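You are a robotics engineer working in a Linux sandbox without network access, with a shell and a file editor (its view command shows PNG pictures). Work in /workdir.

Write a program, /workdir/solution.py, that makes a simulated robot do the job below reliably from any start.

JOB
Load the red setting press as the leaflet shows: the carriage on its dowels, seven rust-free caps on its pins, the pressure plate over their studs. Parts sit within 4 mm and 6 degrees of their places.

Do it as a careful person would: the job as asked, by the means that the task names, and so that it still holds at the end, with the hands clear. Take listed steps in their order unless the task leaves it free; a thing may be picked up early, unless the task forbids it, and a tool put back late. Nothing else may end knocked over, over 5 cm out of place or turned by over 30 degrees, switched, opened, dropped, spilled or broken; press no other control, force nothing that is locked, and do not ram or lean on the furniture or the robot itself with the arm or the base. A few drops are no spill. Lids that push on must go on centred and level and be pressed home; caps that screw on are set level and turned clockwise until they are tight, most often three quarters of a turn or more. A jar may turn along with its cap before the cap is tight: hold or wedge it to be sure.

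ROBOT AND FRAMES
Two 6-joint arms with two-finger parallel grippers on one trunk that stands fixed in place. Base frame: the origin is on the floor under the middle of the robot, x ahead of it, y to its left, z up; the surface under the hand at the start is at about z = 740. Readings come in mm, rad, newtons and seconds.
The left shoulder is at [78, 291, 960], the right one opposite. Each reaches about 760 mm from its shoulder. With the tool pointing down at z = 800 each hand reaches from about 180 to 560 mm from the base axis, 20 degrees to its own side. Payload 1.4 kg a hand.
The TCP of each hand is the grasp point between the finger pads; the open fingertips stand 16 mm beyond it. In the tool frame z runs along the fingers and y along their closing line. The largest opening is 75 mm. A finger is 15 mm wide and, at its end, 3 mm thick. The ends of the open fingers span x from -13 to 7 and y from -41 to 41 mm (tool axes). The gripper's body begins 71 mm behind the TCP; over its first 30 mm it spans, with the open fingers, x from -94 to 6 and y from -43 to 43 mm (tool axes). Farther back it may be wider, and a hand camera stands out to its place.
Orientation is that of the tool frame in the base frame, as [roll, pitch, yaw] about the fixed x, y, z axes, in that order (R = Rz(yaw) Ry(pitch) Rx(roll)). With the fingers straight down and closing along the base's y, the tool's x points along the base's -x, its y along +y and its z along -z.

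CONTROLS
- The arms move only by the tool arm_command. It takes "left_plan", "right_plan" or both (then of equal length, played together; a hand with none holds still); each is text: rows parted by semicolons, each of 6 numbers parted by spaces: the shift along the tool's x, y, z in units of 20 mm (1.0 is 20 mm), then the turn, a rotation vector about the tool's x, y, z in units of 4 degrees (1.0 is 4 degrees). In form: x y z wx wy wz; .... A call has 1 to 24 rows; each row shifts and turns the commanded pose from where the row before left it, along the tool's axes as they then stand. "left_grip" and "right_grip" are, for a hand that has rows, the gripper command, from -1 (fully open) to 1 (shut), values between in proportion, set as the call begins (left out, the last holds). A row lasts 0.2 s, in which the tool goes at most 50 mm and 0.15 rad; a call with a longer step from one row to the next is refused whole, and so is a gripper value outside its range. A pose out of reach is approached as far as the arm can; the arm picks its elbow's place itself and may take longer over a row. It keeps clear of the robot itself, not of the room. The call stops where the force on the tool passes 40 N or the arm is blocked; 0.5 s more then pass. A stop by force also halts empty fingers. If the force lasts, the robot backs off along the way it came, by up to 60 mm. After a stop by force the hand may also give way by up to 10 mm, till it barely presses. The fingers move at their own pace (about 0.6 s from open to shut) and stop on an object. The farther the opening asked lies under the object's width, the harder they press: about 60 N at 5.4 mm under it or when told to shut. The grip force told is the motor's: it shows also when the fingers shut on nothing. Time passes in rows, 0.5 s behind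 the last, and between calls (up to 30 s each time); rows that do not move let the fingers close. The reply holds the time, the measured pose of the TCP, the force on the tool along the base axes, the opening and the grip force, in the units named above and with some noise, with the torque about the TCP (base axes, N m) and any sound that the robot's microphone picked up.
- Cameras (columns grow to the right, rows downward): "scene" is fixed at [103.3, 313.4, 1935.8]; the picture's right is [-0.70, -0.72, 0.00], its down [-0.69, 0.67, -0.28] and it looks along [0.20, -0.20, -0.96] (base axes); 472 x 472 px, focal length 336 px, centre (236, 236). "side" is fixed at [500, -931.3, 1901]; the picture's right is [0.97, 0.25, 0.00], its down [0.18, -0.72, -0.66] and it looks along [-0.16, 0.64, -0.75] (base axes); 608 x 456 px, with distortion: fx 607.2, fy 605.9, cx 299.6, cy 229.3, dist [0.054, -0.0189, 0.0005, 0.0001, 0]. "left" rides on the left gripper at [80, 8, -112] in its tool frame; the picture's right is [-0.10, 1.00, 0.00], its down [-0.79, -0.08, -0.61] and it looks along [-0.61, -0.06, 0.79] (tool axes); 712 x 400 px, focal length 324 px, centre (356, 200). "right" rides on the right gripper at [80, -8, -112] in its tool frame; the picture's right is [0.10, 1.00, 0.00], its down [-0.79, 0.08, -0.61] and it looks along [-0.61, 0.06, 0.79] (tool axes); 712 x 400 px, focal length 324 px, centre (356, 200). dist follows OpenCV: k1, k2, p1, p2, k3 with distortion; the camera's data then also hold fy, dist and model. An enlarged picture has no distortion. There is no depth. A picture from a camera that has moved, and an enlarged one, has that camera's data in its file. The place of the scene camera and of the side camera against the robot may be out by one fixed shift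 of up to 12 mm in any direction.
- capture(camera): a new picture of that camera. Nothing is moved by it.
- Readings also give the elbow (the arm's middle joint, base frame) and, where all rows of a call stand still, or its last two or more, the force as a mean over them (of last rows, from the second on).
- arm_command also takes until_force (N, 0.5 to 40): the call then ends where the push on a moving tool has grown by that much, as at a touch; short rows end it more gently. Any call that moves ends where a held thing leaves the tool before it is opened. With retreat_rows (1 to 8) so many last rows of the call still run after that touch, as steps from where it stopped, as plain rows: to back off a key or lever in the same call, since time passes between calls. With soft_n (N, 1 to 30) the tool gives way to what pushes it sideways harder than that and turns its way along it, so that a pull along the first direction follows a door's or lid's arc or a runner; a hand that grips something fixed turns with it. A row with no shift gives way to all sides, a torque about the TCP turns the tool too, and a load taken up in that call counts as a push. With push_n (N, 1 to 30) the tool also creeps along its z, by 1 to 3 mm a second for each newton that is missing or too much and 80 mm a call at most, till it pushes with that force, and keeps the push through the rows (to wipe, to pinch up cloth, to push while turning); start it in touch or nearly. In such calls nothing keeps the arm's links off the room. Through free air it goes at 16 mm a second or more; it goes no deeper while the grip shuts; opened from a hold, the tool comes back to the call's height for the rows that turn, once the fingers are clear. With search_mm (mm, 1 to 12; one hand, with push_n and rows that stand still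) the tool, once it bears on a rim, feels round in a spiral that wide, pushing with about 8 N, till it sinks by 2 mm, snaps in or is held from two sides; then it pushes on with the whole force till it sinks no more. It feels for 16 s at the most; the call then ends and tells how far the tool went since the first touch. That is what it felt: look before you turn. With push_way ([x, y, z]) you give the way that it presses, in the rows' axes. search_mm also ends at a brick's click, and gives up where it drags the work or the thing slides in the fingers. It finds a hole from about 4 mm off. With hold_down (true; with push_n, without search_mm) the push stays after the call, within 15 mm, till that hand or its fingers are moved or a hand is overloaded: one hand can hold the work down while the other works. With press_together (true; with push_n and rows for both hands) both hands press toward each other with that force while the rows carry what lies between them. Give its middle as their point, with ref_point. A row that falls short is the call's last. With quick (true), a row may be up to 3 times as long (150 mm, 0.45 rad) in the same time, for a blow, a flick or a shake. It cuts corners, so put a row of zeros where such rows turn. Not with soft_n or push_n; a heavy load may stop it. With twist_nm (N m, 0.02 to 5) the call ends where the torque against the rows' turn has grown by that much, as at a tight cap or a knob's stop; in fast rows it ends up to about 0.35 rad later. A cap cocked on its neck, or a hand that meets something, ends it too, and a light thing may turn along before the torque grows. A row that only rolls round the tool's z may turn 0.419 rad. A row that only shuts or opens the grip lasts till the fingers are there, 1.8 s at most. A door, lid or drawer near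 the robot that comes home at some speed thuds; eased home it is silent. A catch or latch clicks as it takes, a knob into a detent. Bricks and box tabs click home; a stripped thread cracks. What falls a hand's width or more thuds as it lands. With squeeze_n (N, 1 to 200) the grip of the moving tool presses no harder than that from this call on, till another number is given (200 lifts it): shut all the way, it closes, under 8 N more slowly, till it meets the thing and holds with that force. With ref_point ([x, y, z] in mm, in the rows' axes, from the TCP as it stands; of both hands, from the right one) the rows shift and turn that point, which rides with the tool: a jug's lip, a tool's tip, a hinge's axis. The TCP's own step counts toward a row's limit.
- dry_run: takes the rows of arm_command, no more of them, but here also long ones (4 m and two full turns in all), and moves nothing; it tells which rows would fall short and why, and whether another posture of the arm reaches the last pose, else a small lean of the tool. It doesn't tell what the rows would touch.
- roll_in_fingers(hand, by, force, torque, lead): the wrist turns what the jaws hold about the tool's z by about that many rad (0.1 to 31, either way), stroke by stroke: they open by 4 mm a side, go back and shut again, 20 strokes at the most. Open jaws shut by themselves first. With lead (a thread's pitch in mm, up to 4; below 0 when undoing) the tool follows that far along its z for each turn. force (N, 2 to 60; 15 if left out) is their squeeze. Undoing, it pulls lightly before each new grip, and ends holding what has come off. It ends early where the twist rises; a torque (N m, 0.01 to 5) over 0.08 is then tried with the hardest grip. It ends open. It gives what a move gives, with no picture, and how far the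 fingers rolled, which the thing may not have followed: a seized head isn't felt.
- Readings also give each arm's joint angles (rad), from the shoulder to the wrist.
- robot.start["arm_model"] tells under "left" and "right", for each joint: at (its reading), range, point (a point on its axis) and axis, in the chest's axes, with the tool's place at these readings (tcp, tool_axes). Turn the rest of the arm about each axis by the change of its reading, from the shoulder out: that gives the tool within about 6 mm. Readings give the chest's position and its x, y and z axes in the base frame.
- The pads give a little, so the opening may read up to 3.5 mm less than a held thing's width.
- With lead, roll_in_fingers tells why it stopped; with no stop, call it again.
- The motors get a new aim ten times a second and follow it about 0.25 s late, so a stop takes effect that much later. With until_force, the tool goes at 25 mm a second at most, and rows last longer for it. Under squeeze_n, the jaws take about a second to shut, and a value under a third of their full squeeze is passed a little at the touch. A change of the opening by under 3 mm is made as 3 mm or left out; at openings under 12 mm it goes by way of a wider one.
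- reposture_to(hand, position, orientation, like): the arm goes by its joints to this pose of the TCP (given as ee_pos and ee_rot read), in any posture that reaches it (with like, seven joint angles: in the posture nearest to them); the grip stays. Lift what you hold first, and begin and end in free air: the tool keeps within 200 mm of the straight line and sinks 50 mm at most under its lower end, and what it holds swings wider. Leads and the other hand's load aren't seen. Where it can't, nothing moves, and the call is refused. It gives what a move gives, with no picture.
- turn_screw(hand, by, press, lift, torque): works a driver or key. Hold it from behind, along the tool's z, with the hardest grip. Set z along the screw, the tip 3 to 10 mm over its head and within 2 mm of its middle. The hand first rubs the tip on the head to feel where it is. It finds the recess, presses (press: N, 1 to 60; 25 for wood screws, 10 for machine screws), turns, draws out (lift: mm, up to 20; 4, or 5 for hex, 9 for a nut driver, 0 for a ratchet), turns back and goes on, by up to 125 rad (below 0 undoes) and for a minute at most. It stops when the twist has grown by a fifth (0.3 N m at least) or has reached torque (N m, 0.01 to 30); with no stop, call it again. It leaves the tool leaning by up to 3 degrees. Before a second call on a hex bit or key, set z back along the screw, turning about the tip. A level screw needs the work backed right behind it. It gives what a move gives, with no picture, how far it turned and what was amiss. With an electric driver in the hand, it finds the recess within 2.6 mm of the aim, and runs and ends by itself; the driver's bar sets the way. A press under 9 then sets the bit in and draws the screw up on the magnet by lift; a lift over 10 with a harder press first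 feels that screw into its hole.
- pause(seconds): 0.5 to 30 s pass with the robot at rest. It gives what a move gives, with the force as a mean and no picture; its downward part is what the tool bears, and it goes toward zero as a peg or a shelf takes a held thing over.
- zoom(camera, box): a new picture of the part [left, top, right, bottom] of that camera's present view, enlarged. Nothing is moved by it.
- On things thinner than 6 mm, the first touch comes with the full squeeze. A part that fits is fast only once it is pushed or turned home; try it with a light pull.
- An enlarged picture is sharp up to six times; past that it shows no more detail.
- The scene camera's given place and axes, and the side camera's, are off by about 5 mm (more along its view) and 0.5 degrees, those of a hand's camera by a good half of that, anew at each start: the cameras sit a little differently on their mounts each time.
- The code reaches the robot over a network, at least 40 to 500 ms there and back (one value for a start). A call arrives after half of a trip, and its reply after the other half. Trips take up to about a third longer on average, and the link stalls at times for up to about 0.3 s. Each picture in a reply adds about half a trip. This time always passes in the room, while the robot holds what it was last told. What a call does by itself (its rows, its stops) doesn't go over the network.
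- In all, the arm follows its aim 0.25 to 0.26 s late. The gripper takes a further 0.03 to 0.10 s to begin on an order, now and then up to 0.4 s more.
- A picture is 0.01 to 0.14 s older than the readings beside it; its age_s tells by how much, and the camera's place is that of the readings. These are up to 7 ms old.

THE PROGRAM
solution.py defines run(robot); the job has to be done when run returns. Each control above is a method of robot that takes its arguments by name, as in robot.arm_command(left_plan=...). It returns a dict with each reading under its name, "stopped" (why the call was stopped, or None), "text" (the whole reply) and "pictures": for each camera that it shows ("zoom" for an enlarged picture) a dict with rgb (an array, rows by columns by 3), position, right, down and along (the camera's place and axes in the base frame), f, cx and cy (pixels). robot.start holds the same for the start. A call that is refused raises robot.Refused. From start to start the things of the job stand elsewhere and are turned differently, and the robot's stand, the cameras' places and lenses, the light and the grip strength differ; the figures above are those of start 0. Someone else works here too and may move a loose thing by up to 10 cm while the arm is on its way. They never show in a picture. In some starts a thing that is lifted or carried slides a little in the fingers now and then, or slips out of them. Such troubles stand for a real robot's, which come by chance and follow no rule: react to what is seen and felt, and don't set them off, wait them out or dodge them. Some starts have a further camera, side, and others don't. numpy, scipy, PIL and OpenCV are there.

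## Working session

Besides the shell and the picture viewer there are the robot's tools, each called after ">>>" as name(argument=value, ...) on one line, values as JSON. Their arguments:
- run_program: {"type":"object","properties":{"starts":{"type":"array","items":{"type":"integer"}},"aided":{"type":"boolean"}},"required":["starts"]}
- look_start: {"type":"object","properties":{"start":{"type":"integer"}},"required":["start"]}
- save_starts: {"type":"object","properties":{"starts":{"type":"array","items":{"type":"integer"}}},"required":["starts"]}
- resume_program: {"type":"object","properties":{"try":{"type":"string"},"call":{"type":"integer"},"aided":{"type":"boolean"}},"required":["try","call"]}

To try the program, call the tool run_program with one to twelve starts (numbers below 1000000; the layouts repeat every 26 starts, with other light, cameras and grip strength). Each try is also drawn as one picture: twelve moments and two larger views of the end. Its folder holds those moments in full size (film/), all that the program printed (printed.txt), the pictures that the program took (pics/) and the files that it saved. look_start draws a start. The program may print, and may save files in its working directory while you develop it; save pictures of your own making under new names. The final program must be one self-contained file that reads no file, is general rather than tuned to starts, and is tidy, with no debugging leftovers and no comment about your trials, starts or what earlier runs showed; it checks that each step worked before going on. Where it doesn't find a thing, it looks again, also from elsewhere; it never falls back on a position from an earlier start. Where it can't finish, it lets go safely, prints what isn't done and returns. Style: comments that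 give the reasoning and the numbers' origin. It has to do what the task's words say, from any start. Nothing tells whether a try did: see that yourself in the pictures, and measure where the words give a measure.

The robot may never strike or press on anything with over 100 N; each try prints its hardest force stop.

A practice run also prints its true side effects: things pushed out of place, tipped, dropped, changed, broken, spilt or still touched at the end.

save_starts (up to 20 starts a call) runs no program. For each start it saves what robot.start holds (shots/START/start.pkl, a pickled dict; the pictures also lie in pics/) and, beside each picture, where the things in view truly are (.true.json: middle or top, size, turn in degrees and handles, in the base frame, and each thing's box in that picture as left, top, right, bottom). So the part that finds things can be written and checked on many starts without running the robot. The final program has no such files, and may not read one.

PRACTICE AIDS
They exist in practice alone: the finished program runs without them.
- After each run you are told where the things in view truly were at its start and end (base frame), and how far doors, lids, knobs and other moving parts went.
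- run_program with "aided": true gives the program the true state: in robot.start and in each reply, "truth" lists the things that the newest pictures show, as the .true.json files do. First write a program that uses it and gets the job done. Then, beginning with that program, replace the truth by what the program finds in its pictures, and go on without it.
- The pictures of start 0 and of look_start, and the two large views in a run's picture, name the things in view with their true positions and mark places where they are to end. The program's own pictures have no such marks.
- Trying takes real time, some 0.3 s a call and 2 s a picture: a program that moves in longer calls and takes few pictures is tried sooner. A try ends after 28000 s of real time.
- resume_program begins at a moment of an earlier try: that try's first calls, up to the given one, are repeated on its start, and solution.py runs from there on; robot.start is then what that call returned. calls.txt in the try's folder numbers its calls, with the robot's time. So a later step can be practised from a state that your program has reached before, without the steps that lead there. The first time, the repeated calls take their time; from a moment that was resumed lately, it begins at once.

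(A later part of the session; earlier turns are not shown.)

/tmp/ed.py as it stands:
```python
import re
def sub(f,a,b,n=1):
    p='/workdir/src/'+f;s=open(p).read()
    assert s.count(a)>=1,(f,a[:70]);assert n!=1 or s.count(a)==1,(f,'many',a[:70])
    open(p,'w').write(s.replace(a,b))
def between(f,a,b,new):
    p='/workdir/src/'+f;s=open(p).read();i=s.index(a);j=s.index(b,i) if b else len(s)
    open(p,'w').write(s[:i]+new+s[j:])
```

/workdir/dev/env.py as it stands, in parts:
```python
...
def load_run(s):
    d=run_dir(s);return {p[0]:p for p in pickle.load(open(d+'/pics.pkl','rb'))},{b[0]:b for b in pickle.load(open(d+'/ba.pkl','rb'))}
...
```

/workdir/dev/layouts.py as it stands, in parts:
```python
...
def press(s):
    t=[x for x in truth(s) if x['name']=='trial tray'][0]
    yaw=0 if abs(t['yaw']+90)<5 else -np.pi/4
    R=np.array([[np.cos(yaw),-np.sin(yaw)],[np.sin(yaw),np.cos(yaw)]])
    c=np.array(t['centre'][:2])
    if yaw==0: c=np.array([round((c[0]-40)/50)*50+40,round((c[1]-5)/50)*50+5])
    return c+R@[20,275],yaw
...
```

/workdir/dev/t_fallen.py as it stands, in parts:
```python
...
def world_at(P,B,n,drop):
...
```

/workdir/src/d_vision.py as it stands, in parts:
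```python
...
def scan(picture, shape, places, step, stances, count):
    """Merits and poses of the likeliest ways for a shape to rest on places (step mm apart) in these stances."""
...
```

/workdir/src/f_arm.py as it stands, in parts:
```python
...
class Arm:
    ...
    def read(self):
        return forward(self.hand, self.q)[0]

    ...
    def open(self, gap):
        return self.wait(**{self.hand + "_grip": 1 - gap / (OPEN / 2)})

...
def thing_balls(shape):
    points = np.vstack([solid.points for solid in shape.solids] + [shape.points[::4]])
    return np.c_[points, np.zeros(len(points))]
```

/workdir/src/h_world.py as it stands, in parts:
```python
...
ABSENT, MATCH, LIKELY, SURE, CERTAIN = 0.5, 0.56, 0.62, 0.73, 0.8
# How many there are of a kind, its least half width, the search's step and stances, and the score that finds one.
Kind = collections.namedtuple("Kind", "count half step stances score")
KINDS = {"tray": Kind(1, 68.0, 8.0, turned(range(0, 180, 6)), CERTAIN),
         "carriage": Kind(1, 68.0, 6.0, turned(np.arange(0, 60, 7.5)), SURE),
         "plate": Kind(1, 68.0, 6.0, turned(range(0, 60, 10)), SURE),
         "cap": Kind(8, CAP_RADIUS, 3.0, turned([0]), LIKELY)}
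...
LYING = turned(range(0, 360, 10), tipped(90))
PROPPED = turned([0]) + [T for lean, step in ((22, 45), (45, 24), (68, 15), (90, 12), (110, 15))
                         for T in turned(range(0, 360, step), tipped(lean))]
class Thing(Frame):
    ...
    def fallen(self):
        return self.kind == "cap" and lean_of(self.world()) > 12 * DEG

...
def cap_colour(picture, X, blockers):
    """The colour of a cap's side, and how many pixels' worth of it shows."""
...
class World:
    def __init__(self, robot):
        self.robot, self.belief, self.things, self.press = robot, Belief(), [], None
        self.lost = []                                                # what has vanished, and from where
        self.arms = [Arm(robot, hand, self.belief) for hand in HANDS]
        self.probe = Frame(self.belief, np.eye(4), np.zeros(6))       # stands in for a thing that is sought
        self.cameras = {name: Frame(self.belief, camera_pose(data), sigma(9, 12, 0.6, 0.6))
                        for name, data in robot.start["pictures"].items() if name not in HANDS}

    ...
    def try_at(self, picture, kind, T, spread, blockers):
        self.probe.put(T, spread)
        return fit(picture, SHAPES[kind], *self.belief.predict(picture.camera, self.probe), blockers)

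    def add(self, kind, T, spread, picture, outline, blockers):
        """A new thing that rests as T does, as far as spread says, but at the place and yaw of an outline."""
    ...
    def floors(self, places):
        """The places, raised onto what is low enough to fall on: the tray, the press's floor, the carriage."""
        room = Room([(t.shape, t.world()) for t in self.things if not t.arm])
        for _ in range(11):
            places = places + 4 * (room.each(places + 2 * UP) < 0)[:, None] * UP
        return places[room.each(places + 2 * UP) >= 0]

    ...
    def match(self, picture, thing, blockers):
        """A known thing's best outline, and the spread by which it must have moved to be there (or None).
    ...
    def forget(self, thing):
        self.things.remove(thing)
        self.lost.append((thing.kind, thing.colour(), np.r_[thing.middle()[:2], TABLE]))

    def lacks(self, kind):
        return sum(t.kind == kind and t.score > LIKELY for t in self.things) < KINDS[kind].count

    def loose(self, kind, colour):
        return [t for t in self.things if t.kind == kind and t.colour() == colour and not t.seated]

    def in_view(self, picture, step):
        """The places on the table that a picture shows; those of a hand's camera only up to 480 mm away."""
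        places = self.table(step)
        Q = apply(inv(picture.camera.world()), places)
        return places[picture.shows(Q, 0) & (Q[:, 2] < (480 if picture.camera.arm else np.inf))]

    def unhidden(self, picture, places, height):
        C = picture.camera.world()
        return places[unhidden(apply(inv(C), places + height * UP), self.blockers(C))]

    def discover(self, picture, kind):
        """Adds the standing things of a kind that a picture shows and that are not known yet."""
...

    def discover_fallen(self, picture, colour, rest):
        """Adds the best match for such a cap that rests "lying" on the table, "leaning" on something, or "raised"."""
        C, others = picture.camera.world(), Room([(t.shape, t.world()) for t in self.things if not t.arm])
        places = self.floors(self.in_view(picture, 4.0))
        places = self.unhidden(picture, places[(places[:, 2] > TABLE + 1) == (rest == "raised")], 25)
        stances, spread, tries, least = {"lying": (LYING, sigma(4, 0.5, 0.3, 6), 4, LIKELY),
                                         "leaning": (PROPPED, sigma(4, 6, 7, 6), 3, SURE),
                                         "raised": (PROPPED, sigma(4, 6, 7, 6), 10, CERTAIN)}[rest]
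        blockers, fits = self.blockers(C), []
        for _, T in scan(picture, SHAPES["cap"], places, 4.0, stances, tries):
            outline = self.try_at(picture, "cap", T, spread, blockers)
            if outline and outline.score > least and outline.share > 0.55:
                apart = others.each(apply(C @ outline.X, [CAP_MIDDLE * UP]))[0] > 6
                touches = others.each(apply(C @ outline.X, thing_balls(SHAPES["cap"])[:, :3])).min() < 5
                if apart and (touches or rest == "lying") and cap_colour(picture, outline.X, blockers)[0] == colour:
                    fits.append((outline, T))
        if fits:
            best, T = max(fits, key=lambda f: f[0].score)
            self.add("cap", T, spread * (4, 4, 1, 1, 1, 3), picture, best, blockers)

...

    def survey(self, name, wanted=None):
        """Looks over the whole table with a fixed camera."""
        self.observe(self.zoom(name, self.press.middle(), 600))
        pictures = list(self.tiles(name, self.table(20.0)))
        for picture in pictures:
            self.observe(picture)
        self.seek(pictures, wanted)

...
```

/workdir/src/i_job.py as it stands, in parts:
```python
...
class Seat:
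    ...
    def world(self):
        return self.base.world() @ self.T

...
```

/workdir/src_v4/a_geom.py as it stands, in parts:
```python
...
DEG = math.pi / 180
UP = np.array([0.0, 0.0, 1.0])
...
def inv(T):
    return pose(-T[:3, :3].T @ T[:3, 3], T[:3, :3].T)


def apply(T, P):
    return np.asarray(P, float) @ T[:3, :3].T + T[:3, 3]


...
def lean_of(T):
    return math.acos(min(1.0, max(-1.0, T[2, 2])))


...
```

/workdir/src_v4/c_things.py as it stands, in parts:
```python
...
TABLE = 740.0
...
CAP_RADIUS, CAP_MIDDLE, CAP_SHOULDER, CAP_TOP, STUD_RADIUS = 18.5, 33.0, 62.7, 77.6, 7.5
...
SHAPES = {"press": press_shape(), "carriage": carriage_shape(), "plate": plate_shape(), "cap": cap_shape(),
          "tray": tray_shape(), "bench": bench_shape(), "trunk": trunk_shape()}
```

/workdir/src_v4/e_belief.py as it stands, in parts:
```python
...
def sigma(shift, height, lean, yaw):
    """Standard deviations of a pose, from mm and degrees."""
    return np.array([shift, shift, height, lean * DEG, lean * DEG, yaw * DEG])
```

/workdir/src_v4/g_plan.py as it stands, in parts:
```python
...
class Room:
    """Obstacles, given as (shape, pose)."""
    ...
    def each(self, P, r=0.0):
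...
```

```bash
cd /workdir; python3 - <<'E'
exec(open('/workdir/dev/ed.py').read())
between('h_world.py','    def discover_fallen(','    def survey(','''    def fallen_caps(self, picture, colour):
        """Matches for such a cap that lies on the table, leans on something, or rests on top of something.
        Each is a merit and what add takes.  A pose that has proved false before gives way to others."""
        C, others = picture.camera.world(), Room([(t.shape, t.world()) for t in self.things if not t.arm])
        places, blockers = self.unhidden(picture, self.floors(self.in_view(picture, 4.0)), 25), self.blockers(C)
        low, near = places[:, 2] < TABLE + 1, others.each(places + 10 * UP, 40) < 0
        tight, free = sigma(4, 0.5, 0.3, 6), sigma(4, 6, 7, 6)
        for where, stances, spread, tries, least in ((low, LYING, tight, 4, LIKELY), (~low, PROPPED, free, 10, CERTAIN),
                                                     (low & near, PROPPED, free, 3, SURE)):
            for _, T in scan(picture, SHAPES["cap"], places[where], 4.0, stances, tries):
                outline = self.try_at(picture, "cap", T, spread, blockers)
                if not outline or outline.share < 0.55 or cap_colour(picture, outline.X, blockers)[0] != colour:
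                    continue
                axis = apply(C @ outline.X, np.outer((0, CAP_MIDDLE, CAP_TOP), UP))
                score = outline.score - 0.04 * sum(np.linalg.norm(axis - ghost, axis=1).max() < 10
                                                   for ghost in self.ghosts)
                touches = others.each(apply(C @ outline.X, thing_balls(SHAPES["cap"])[:, :3])).min() < 5
                if score > least and others.each(axis)[1] > 6 and (touches or stances is LYING):
                    yield score - least / 2, (T, spread * (4, 4, 1, 1, 1, 3), picture, outline, blockers)

    def seek(self, pictures, wanted=None):
        """Seeks the kinds that are not all known.  A wanted cap (kind, colour) is also sought on its side."""
        cap_wanted = lambda: wanted and wanted[0] == "cap" and (self.lacks("cap") or not self.loose(*wanted))
        for kind, picture in itertools.product(KINDS, pictures):
            if (self.lacks(kind) or kind == "cap" and cap_wanted()) and not (kind == "tray" and picture.camera.arm):
                self.discover(picture, kind)
        matches = [m for picture in pictures if cap_wanted() for m in self.fallen_caps(picture, wanted[1])]
        if matches:
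            self.add("cap", *max(matches, key=lambda match: match[0])[1])

''')
sub('h_world.py','''        self.things.remove(thing)
''','''        self.things.remove(thing)
        if thing.fallen() and not thing.arm:
            self.ghosts.append(apply(thing.world(), np.outer((0, CAP_MIDDLE, CAP_TOP), UP)))
''')
sub('h_world.py','''        self.lost = []                                                # what has vanished, and from where
''','''        self.lost = []                                                # what has vanished, and from where
        self.ghosts = []                                              # the axes of fallen caps that were not there
''')
sub('h_world.py','# How many there are of a kind, its least half width, the search\'s step and stances, and the score that finds one.','''# For each kind, largest first: how many there are, its least half width, the search's step and stances, and the
# score that finds one.''')
E
awk 'length>120{print FILENAME": "FNR": "length}' src/*.py
cat > dev/t_fallen2.py <<'E'
exec(open('/workdir/dev/t_fallen.py').read().split("if __name__")[0])
for a in sys.argv[1:]:
    run,col,ns=a.split(':');P,B=load_run(run)
    for n in eval(ns):
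        if n not in P: continue
        w,pic,hand=world_at(P,B,n,0);t0=time.time()
        if hand: pic.camera.arm=type('A',(),{'tool':lambda s:np.eye(4),'twists':lambda s:np.zeros((6,len(w.belief.P)))})()
        ms=sorted(w.fallen_caps(pic,col),key=lambda m:-m[0]);out=[]
        for m,(T,sp,_,o,_) in ms[:3]:
            X=inv(w.press.world())@pic.camera.T@o.X;out.append(f"{m:.2f} {o.score:.2f} {apply(X,CAP_MIDDLE*UP).round().astype(int).tolist()} l{lean_of(X)/DEG:.0f}")
        if out: print(run,n,P[n][1][0],f'{time.time()-t0:.0f}s',' | '.join(out),flush=True)
E
for r in 194 184 186 202 024_start250 023_start208 023_start212 023_start216 023_start220; do echo $r; grep -h "found.*lean [1-9][0-9]" $(python3 -c "
import glob;s='$r';print(sorted(glob.glob(f'/workdir/runs/*_start{s}'))[-1] if '_' not in s else '/workdir/runs/'+s)")/log.txt -B1 | cut -c1-75 | head -4; done
```

```text
194
[110]   pic37 right brigh17:0.82/1.0/1 brigh22:0.75/0.3/1 | no: pre:0.99/0.
[129]   found brigh25 0.78 [  89.4 -283.4   43.3] yaw -86.0 lean 96.1
184
[226]   pic67 left press12:0.86/0.3/1 carri14:0.84/0.2/2 blue18:0.80/0.2/4 
[245]   found olive24 0.95 [-209.9  -13.9   16.5] yaw 20.9 lean 89.0
--
[279]   pic92 left press12:0.84/0.3/2 carri14:0.84/0.2/3 blue18:0.75/0.2/4 
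186
[78]   pic32 left olive18:0.95/0.9/1 olive19:0.96/1.0/0 rusty21:0.91/0.7/1 
[110]   found blue24 0.81 [-122.4 -202.3   59.5] yaw 105.3 lean 117.7
202
[99]   pic35 right olive18:0.87/0.8/1 brigh20:0.76/0.4/6 | no: pre:0.98/0.1
[99]   found blue24 0.78 [ 221.8 -292.1   25. ] yaw -96.8 lean 97.1
024_start250
[245]   pic92 right press12:0.79/0.2/2 carri14:0.89/0.2/2 blue18:0.88/0.8/0
[245]   found olive25 0.90 [ 145.7 -169.2   16.5] yaw -25.6 lean 89.6
023_start208
[108]   pic55 right rusty19:0.84/0.7/1 olive21:0.79/0.8/2 | no: pre:0.96/0.
[108]   found blue24 0.87 [ -75.5 -358.2   14.4] yaw -58.3 lean 88.3
--
[175]   pic71 left press12:0.92/0.3/5 carri14:0.92/0.2/1 rusty19:0.93/0.7/0
023_start212
[78]   pic35 left rusty19:0.85/0.6/2 brigh20:0.82/1.0/0 brigh21:0.86/1.0/0 
[116]   found blue24 0.86 [   6.4 -318.7   43.8] yaw 88.6 lean 69.1
023_start216
[99]   pic34 right press12:0.98/0.1/2 | no:  
[118]   found blue24 0.83 [ 135.6 -533.3   18.7] yaw 165.2 lean 90.1
--
[258] inspected olive22 True [  0.9 -51.   47.7] yaw -49.9 lean 0.6 TRUE ol
023_start220
[106]   pic36 right brigh17:0.79/1.0/1 brigh23:0.78/0.4/1 | no: pre:0.98/0.
[106]   found blue24 0.87 [  92.2 -380.7   17.3] yaw -48.2 lean 87.5
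--
[305]   pic105 right press12:0.87/0.3/3 carri14:0.90/0.5/1 brigh17:0.72/0.8
```

```bash
cd /workdir; export OMP_NUM_THREADS=1; time (python3 dev/t_fallen2.py "194:bright:range(37,60)" "297:bright:[84,126,128,129,243]" "202:blue:[35,36]" "023_start220:blue:[36]" > /tmp/p1.txt 2>&1 & python3 dev/t_fallen2.py "186:blue:range(32,56)" "023_start212:blue:range(35,58)" "024_start250:olive:[92]" > /tmp/p2.txt 2>&1; wait); cat /tmp/p1.txt /tmp/p2.txt
```

```text
297 84 r 11s 0.35 0.66 [-82, -408, 18] l90
297 126 f 5s 0.51 0.82 [-77, -407, 18] l90
297 128 r 11s 0.41 0.72 [-77, -408, 19] l90
297 129 r 7s 0.42 0.73 [-81, -406, 18] l90
297 243 r 10s 0.36 0.67 [-75, -410, 18] l90
202 35 r 10s 0.52 0.83 [200, -269, 18] l90 | 0.48 0.84 [199, -269, 19] l89 | 0.35 0.66 [209, -274, 18] l90
202 36 r 8s 0.49 0.80 [200, -268, 17] l90 | 0.44 0.81 [201, -268, 16] l90 | 0.38 0.69 [212, -276, 18] l90
023_start220 36 r 9s 0.55 0.86 [78, -410, 18] l90
024_start250 92 r 10s 0.59 0.90 [176, -175, 18] l90 | 0.54 0.90 [177, -176, 18] l90 | 0.33 0.64 [165, -174, 18] l90
real	4m29.618s
user	7m20.509s
sys	0m2.175s
```

```bash
cd /workdir; ls; ls src dev; wc -l src/*.py; cat dev/t_fallen2.py; cat dev/t_fallen.py
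```

```text
dev
pics
runs
shots
show.py
solution.py
src
src_v1
src_v2
src_v3
src_v4
start0
dev:
ba.py
base.py
base2.py
build.sh
crop.py
ed.py
env.py
fit0.py
layouts.py
mont.py
pics.py
pmodel.py
rect.py
s.sh
t_ba.py
t_col.py
t_disc.py
t_ekf.py
t_err.py
t_err2.py
t_fall.py
t_fall2.py
t_fall3.py
t_fallen.py
t_fallen2.py
t_groove.py
t_hard.py
t_lying.py
t_pin.py
t_plan.py
t_press.py
t_rows.py
t_scan.py
t_score.py
t_thin.py
t_tilt.py
x_debug.py
x_drop.py
x_land.py
x_soft.py
x_step.py
x_survey.py

src:
a_geom.py
b_shapes.py
c_things.py
d_vision.py
e_belief.py
f_arm.py
g_plan.py
h_world.py
i_job.py
  145 src/a_geom.py
  107 src/b_shapes.py
  124 src/c_things.py
  201 src/d_vision.py
   78 src/e_belief.py
  163 src/f_arm.py
  241 src/g_plan.py
  321 src/h_world.py
  509 src/i_job.py
 1889 total
exec(open('/workdir/dev/t_fallen.py').read().split("if __name__")[0])
for a in sys.argv[1:]:
    run,col,ns=a.split(':');P,B=load_run(run)
    for n in eval(ns):
        if n not in P: continue
        w,pic,hand=world_at(P,B,n,0);t0=time.time()
        if hand: pic.camera.arm=type('A',(),{'tool':lambda s:np.eye(4),'twists':lambda s:np.zeros((6,len(w.belief.P)))})()
        ms=sorted(w.fallen_caps(pic,col),key=lambda m:-m[0]);out=[]
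        for m,(T,sp,_,o,_) in ms[:3]:
            X=inv(w.press.world())@pic.camera.T@o.X;out.append(f"{m:.2f} {o.score:.2f} {apply(X,CAP_MIDDLE*UP).round().astype(int).tolist()} l{lean_of(X)/DEG:.0f}")
        if out: print(run,n,P[n][1][0],f'{time.time()-t0:.0f}s',' | '.join(out),flush=True)
exec(open('/workdir/dev/env.py').read())
def world_at(P,B,n,drop):
    class R: start=pickle.load(open('/workdir/shots/0/start.pkl','rb'))
    w=World(R);b=B[n]
    for a,(h,T,g) in zip(w.arms,b[5]): a.q=inverse(h,T);a.gap=g
    for k,T in b[6]:
        if k=='cap' and lean_of(T)>.3: continue
        t=Thing(w.belief,k,T);t.score=.9;w.things.append(t)
        if k=='press': w.press=t
    hand=P[n][1]!='fixed'
    cam=Frame(w.belief,b[3],sigma(1,1,.1,.1))
    pic=Picture(dict(rgb=cv2.imdecode(P[n][2],1)[...,::-1],f=b[1],cx=b[2][0],cy=b[2][1]),cam)
    return w,pic,hand
if __name__=='__main__':
  for run,ns in ((194,range(37,71)),(184,list(range(67,85))),(186,range(30,70)),(202,range(30,45))):
    P,B=load_run(run)
    for n in ns:
        if n not in P: continue
        w,pic,hand=world_at(P,B,n,0);C=pic.camera.world();places=w.table(4.)
        Q=apply(inv(C),places);places=places[pic.shows(Q,0)&(Q[:,2]<(480 if hand else np.inf))]
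        places=w.floors(places);bl=w.blockers(C);places=places[unhidden(apply(inv(C),places+25*UP),bl)]
        out=[];t0=time.time()
        for nme,pl in (('T',places[places[:,2]<TABLE+1]),('R',places[places[:,2]>TABLE+1])):
            for i,(m,T) in enumerate(scan(pic,SHAPES['cap'],pl,4.,FALLEN,10)):
                o=w.try_at(pic,'cap',T,sigma(4,6,7,6),bl)
                if o and o.score>.7 and o.share>.55:
                    X=inv(w.press.world())@C@o.X;mid=apply(X,CAP_MIDDLE*UP)
                    if Room([(t.shape,t.world()) for t in w.things]).each(apply(C@o.X,[CAP_MIDDLE*UP]))[0]>5.5:
                        out.append(f"{nme}{i} {o.score:.2f}/{o.surprise:.0f} {mid.round().astype(int).tolist()} l{lean_of(X)/DEG:.0f} {cap_colour(pic,o.X,bl)[0]}")
        if out: print(run,n,P[n][1][0],f'{time.time()-t0:.0f}s',' | '.join(out),flush=True)
```

```bash
cd /workdir; cat src/a_geom.py src/b_shapes.py src/c_things.py
```

```text
import collections
import contextlib
import functools
import itertools
import math

import cv2
import numpy as np
from scipy.spatial import ConvexHull
from scipy.spatial.distance import cdist
from scipy.spatial.transform import Rotation

# ======================================================================================
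# Frames.  Lengths are in mm, angles in rad; a pose is a 4 x 4 matrix.
# ======================================================================================
DEG = math.pi / 180
UP = np.array([0.0, 0.0, 1.0])
HANDS = ("left", "right")


def pose(p=(0, 0, 0), R=None):
    T = np.eye(4)
    T[:3, 3] = p
    if R is not None:
        T[:3, :3] = R
    return T


def inv(T):
    return pose(-T[:3, :3].T @ T[:3, 3], T[:3, :3].T)


def apply(T, P):
    return np.asarray(P, float) @ T[:3, :3].T + T[:3, 3]


def turn(v):
    return cv2.Rodrigues(np.asarray(v, float))[0]


def turn_vector(R):
    return Rotation.from_matrix(R).as_rotvec()


def rot_z(a):
    return turn([0.0, 0.0, a])


def flat(x, y, z, yaw=0.0):
    """Pose of a thing that stands upright."""
    return pose((x, y, z), rot_z(yaw))


def yaw_of(T):
    return math.atan2(T[1, 0], T[0, 0])


def lean_of(T):
    return math.acos(min(1.0, max(-1.0, T[2, 2])))


def wrap(a, period=2 * math.pi):
    return (a + period / 2) % period - period / 2


def unit(v):
    return v / np.maximum(np.linalg.norm(v, axis=-1, keepdims=True), 1e-9)


def nudge(T, d):
    """T shifted by d[:3] and turned by d[3:] about its own origin, both along the outer axes."""
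    return pose(T[:3, 3] + d[:3], turn(d[3:]) @ T[:3, :3])


def offset(A, B):
    """The d for which nudge(A, d) is B."""
    return np.r_[B[:3, 3] - A[:3, 3], turn_vector(B[:3, :3] @ A[:3, :3].T)]


def shifted(T, v):
    T = np.array(T)
    T[..., :3, 3] += v
    return T


def tool_axes(heading, tilt):
    """Fingers down with the camera at the back, then swung forward by tilt, toward heading.
    The closing line stays level, so an upright round thing can be held at any tilt."""
    return rot_z(heading) @ turn([0.0, -tilt, 0.0]) @ np.diag([-1.0, 1.0, -1.0])


# ======================================================================================
# Arm kinematics.  Link sizes and joint ranges are those of robot.start["arm_model"].
# Joints here: azimuth, shoulder, elbow, wrist pitch, wrist swing, roll (the last two 0 when straight).
# ======================================================================================
ARM_BASE = {"left": np.array([60.0, 300.0, 960.0]), "right": np.array([60.0, -300.0, 960.0])}
SHOULDER_OUT, UPPER_ARM, FOREARM, FOREARM_BEND = 20.0, 264.0, 252.3, 0.2398
WRIST_LINK, TCP_ALONG, TCP_ASIDE = 74.0, 166.2, 44.3
JOINT_LOW = np.array([-2.58, -1.536, 0.035, -1.536, -1.536, -2.059])
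JOINT_HIGH = np.array([2.58, 2.059, 3.054, 1.536, 1.536, 2.059])


def forward(hand, q):
    """Tool pose, a point on each joint's axis, and those axes; q may be an array of postures."""
    q = np.moveaxis(q, -1, 0)[..., None]
    out = np.cos(q[0]) * (1, 0, 0) + np.sin(q[0]) * (0, 1, 0)
    side = np.cos(q[0]) * (0, 1, 0) - np.sin(q[0]) * (1, 0, 0)
    way = lambda a: np.sin(a) * out + np.cos(a) * UP
    pitch = q[1] + q[2] + q[3]
    base = ARM_BASE[hand] + 0 * out
    shoulder = base + SHOULDER_OUT * out
    elbow = shoulder + UPPER_ARM * way(q[1])
    wrist = elbow + FOREARM * way(q[1] + q[2] - FOREARM_BEND)
    knuckle = wrist + WRIST_LINK * way(pitch)
    x0 = way(pitch + math.pi / 2)
    z = np.cos(q[4]) * way(pitch) + np.sin(q[4]) * side
    y0 = np.cos(q[4]) * side - np.sin(q[4]) * way(pitch)
    x = np.cos(q[5]) * x0 + np.sin(q[5]) * y0
    y = np.cos(q[5]) * y0 - np.sin(q[5]) * x0
    T = np.tile(np.eye(4), x.shape[:-1] + (1, 1))
    T[..., :3, :] = np.stack([x, y, z, knuckle + TCP_ALONG * z + TCP_ASIDE * x], -1)
    return (T, np.stack([base, shoulder, elbow, wrist, knuckle, knuckle], -2),
            np.stack([UP + 0 * out, side, side, side, -x0, z], -2))


def inverse(hand, T):
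    """Joint angles (elbow up) for tool poses; where the links are too short, the elbow comes out straight."""
    x, _, z, tcp = np.moveaxis(np.asarray(T)[..., :3, :], -1, 0)
    k = tcp - TCP_ALONG * z - TCP_ASIDE * x - ARM_BASE[hand]
    azimuth = np.arctan2(k[..., 1], k[..., 0])
    outward = lambda v: v[..., 0] * np.cos(azimuth) + v[..., 1] * np.sin(azimuth)
    sideways = lambda v: v[..., 1] * np.cos(azimuth) - v[..., 0] * np.sin(azimuth)
    swing = np.arcsin(np.clip(sideways(z), -1, 1))
    pitch = np.arctan2(outward(z), z[..., 2]) % (2 * math.pi)
    r = outward(k) - SHOULDER_OUT - WRIST_LINK * np.sin(pitch)
    h = k[..., 2] - WRIST_LINK * np.cos(pitch)
    c = np.clip((r * r + h * h - UPPER_ARM ** 2 - FOREARM ** 2) / (2 * UPPER_ARM * FOREARM), -1, 1)
    shoulder = np.arctan2(r, h) - np.arctan2(FOREARM * np.sqrt(1 - c * c), UPPER_ARM + FOREARM * c)
    elbow = np.arccos(c) + FOREARM_BEND
    roll = np.arctan2(
        np.cos(swing) * sideways(x) - np.sin(swing) * (np.sin(pitch) * outward(x) + np.cos(pitch) * x[..., 2]),
        np.cos(pitch) * outward(x) - np.sin(pitch) * x[..., 2])
    return np.stack([azimuth, shoulder, elbow, pitch - shoulder - elbow, swing, roll], -1)




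# ======================================================================================
# Shapes.  A shape has edges (to be matched with pictures) and convex solids (which hide
# edges and which the arm must keep clear of), all in its own frame.
# ======================================================================================
class Solid:
    """The convex hull of some points, kept as half spaces."""

    def __init__(self, points):
        self.points = points = np.asarray(points, float)
        planes = ConvexHull(points).equations
        planes = planes[np.unique(np.round(planes, 3) + 0.0, axis=0, return_index=True)[1]]
        self.n, self.d = planes[:, :3], planes[:, 3]
        self.low, self.high = points.min(0), points.max(0)
        self.middle = (self.low + self.high) / 2
        self.radius = np.linalg.norm(points - self.middle, axis=1).max()

    def distance(self, P):
        """Signed distance; round corners it comes out a little short, which is the safe side."""
        return (P @ self.n.T + self.d).max(-1)

    def hides(self, eye, P, grow):
        """Which points P lie behind the solid (made larger by grow) as seen from eye."""
        ray = P - eye
        t = np.clip(ray @ (self.middle - eye) / (ray * ray).sum(1), 0, 1)
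        near = np.linalg.norm(eye + t[:, None] * ray - self.middle, axis=1) < self.radius + 2 * abs(grow)
        hidden = np.zeros(len(P), bool)
        if near.any():
            rate = ray[near] @ self.n.T
            rate[np.abs(rate) < 1e-9] = 1e-9
            cut = -(self.n @ eye + self.d - grow) / rate
            enter = np.where(rate < 0, cut, 0.0).max(1)
            leave = np.where(rate > 0, cut, 1.0).min(1)
            hidden[near] = enter < leave
        return hidden


def box_points(x, y, z):
    return [(a, b, c) for a in x for b in y for c in z]


def ring_points(centre, profile, n=12):
    a = np.arange(n) * 2 * math.pi / n
    return np.vstack([np.c_[centre[0] + r * np.cos(a), centre[1] + r * np.sin(a), np.full(n, z)] for r, z in profile])


def hexagon(radius):
    return [(radius * math.cos(a), radius * math.sin(a)) for a in (30 + 60 * np.arange(6)) * DEG]


class Shape:
    def __init__(self, spacing):
        self.spacing = spacing
        self.points, self.steps = np.zeros((0, 3)), np.zeros((0, 3))
        self.cones, self.bends, self.solids = [], [], []

    def line(self, *corners):
        for a, b in zip(np.array(corners, float), np.array(corners[1:], float)):
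            n = max(1, round(np.linalg.norm(b - a) / self.spacing))
            self._add(a + np.outer(np.arange(n) + 0.5, b - a) / n, np.tile((b - a) / n, (n, 1)))

    def circle(self, centre, r, z):
        self._add(*self._ring(centre, r, z))

    def lathe(self, centre, profile, rims=()):
        """A convex turned body; profile is (radius, height) from below, rims are its sharp rings."""
        self.cones += [(*centre, *a, *b) for a, b in zip(profile, profile[1:])]
        self.solids.append(Solid(ring_points(centre, profile)))
        for i in rims:
            self.circle(centre, *profile[i])
        for i in set(range(1, len(profile) - 1)) - set(rims):
            points, steps = self._ring(centre, *profile[i])
            out = np.cross(unit(steps), UP)
            faces = [out * (b[1] - a[1]) - UP * (b[0] - a[0]) for a, b in (profile[i - 1:i + 1], profile[i:i + 2])]
            self.bends.append((points, steps, *faces))

    def block(self, points):
        self.solids.append(Solid(points))

    def _ring(self, centre, r, z):
        n = max(12, round(2 * math.pi * r / self.spacing))
        a = np.arange(n) * 2 * math.pi / n
        return ring_points(centre, [(r, z)], n), np.c_[-np.sin(a), np.cos(a), 0 * a] * 2 * math.pi * r / n

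    def _add(self, points, steps):
        self.points, self.steps = np.vstack([self.points, points]), np.vstack([self.steps, steps])

    def edges(self, eye):
        """Edge samples and their steps: the sharp edges, and the turned bodies' outlines seen from eye."""
        points, steps = [self.points], [self.steps]
        for x, y, r0, z0, r1, z1 in self.cones:
            graze = (r0 + (r1 - r0) / (z1 - z0) * (eye[2] - z0)) / max(math.hypot(eye[0] - x, eye[1] - y), 1e-6)
            if abs(graze) >= 1:
                continue
            n = max(1, round(math.hypot(r1 - r0, z1 - z0) / self.spacing))
            for sign in (-1, 1):
                a = math.atan2(eye[1] - y, eye[0] - x) + sign * math.acos(graze)
                start = np.array([x + r0 * math.cos(a), y + r0 * math.sin(a), z0])
                step = np.array([(r1 - r0) * math.cos(a), (r1 - r0) * math.sin(a), z1 - z0]) / n
                points.append(start + np.outer(np.arange(n) + 0.5, step))
                steps.append(np.tile(step, (n, 1)))
        for ring, step, below, above in self.bends:
            outline = ((eye - ring) * below).sum(1) * ((eye - ring) * above).sum(1) < 0
            points.append(ring[outline])
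            steps.append(step[outline])
        return np.vstack(points), np.vstack(steps)


# ======================================================================================
# The things.  Their sizes are measured in the hand cameras' pictures.  Each frame has its
# origin in the middle of the thing's underside; the press's lies on the table under the centre
# pin's place, with x toward its rear and y toward its left.
# ======================================================================================
TABLE = 740.0
BED, DOWEL_TOP, COLLAR, PIN_TOP = 34.0, 52.0, 13.0, 59.0
CAP_RADIUS, CAP_MIDDLE, CAP_SHOULDER, CAP_TOP, STUD_RADIUS = 18.5, 33.0, 62.7, 77.6, 7.5
TRAY_HALF, TRAY_FLOOR = (131.0, 68.0), 6.0
PINS = [(0.0, 0.0)] + hexagon(50.0)


def press_shape():
    s = Shape(4.0)
    front, head, rear, inner, outer, base = -105.6, 141.7, 273.0, 139.5, 151.4, 22.0
    for x, y, z in (((-80, 88), (-88, 88), (base, BED)),                  # bed
                    ((head, rear), (-outer, outer), (251, 276)),          # head
                    ((177, 228), (-25, 25), (276, 390))):                 # cylinder
        s.line(*[(x[i], y[j], z[1]) for i, j in ((0, 0), (1, 0), (1, 1), (0, 1), (0, 0))])
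        s.block(box_points(x, y, z))
    s.block(box_points((front, rear), (-outer, outer), (0, base)))
    s.block(box_points((rear - 12, rear), (-outer, outer), (0, 251)))
    s.block(ring_points((200, 0), [(56, 160), (56, 251)]))                # ram
    s.block(box_points((185, 220), (-150, -25), (276, 380)))              # room for the hose
    s.line((front, -outer, 0), (front, outer, 0))
    s.line((front, -inner, base), (front, inner, base))
    for k in (-1, 1):
        s.lathe((52, 66 * k), [(3, BED), (3, DOWEL_TOP)], [1])
        s.circle((-68.3, 76.8 * k), 4, BED)                               # screw heads
        s.circle((-90.4, 116.1 * k), 5, base + 0.5)
        s.circle((113, 116.1 * k), 5, base + 0.5)
        s.block([(x, y * k, z) for y in (inner, outer)                    # side wall
                 for x, z in ((front, 0), (front, 85), (head, 251), (rear, 251), (rear, 0))])
        for y in (inner, outer):
            s.line((front, y * k, base), (front, y * k, 85), (head, y * k, 251))
        s.line((front, inner * k, 85), (front, outer * k, 85))
        s.line((front, outer * k, 0), (rear, outer * k, 0), (rear, outer * k, 276))
        s.line((front, inner * k, base), (rear - 12, inner * k, base))
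        s.line(*[(x, 128.4 * k, z) for x, z in ((218.6, 61.3), (-56, 61.3), (-56, 71.8), (218.6, 71.8))])
        s.block(box_points((-56, 218.6), (129 * k, inner * k), (61.3, 71.8)))     # lamp strip
        s.line(*[(x, y * k, 29) for x, y in ((240, 52.1), (94, 52.1), (94, 64.3), (240, 64.3))])   # rail
        s.block(ring_points((205, 82 * k), [(9, base), (9, 251)], 6))     # post
    return s


def carriage_shape():
    s = Shape(2.5)
    rim = [(68, -78), (68, 78), (-12, 78), (-68, 40), (-68, -40), (-12, -78)]
    s.line(*[(*c, 5) for c in rim + rim[:1]])
    s.block([(*c, z) for c in rim for z in (0, 5)])
    for k in (-1, 1):
        s.circle((52, 66 * k), 5, 5)
    for c in PINS:
        s.lathe(c, [(17.8, 5), (17.8, COLLAR)], [0, 1])
        s.lathe(c, [(13.7, COLLAR), (13.7, 37.7), (5.4, PIN_TOP)], [1, 2])
    return s


def plate_shape():
    s = Shape(2.5)
    s.lathe((0, 0), [(68, 0), (68, 6.5)], [1])
    for c in PINS[1:]:
        s.circle(c, 9.6, 6.5)
    s.lathe((0, 0), [(14.8, 7), (14.8, 34), (14, 36)], [0])
    return s


def cap_shape():
    s = Shape(2.0)
    s.lathe((0, 0), [(CAP_RADIUS, 0), (CAP_RADIUS, 52), (15.7, 58.6), (10.3, CAP_SHOULDER)], [0])
    s.lathe((0, 0), [(STUD_RADIUS, CAP_SHOULDER), (STUD_RADIUS, CAP_TOP)], [0, 1])
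    return s


def tray_shape():
    s = Shape(4.0)
    x, y = TRAY_HALF
    for z in (0, 30):
        s.line((-x, -y, z), (x, -y, z), (x, y, z), (-x, y, z), (-x, -y, z))
    s.block(box_points((-x, x), (-y, y), (0, 30)))
    return s


def bench_shape():
    """What stands round the press, in the press's frame; it is only kept clear of."""
    s = Shape(4.0)
    s.block(box_points((-228, 468), (-548, 652), (-40, 0)))               # table top
    s.block(box_points((468, 600), (-1000, 1000), (-40, 900)))            # wall
    s.block([(x, y, z) for y in (190, 625) for x, z in ((200, 0), (330, 320), (468, 320), (468, 0))])   # leaflet
    s.block(box_points((265, 445), (-385, -255), (0, 25)))                # calculator
    s.block(box_points((355, 445), (-525, -435), (0, 260)))               # radio
    s.block(box_points((-228, 468), (-1000, -585), (-40, 80)))            # the next bench with its crate
    return s


def trunk_shape():
    """The board that carries the arms and the mast behind it, in the base frame."""
    s = Shape(4.0)
    s.block(box_points((-100, 141), (-448, 448), (800, 870)))
    s.block(box_points((-80, 10), (-40, 40), (870, 2000)))
    return s


# A finger's cross sections in the tool frame: z, least x, thickness.  Its straight edge is at x = 6.
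FINGER = np.array([(16, -7.5, 3), (-11, -32, 7.6), (-45, -70, 22), (-64, -94, 28)])


@functools.cache
def gripper_shape(gap):
    s = Shape(2.5)
    for k in (-1, 1):
        y = lambda t: k * (gap / 2 + t)
        s.line((-53.7, y(2.6), -36), (-7.5, y(0.1), 15.6), (5.9, y(0), 15.6), (5.9, y(2.9), 15.6),
               (5.9, y(7.65), -11), (5.9, y(21.9), -45))
        for pair in zip(FINGER, FINGER[1:]):
            s.block([p for z, x, t in pair for p in box_points((x, 6), (y(0), y(t)), (z,))])
    s.block(box_points((-94, 6), (-80, 80), (-100, -64)))
    return s


SHAPES = {"press": press_shape(), "carriage": carriage_shape(), "plate": plate_shape(), "cap": cap_shape(),
          "tray": tray_shape(), "bench": bench_shape(), "trunk": trunk_shape()}
```

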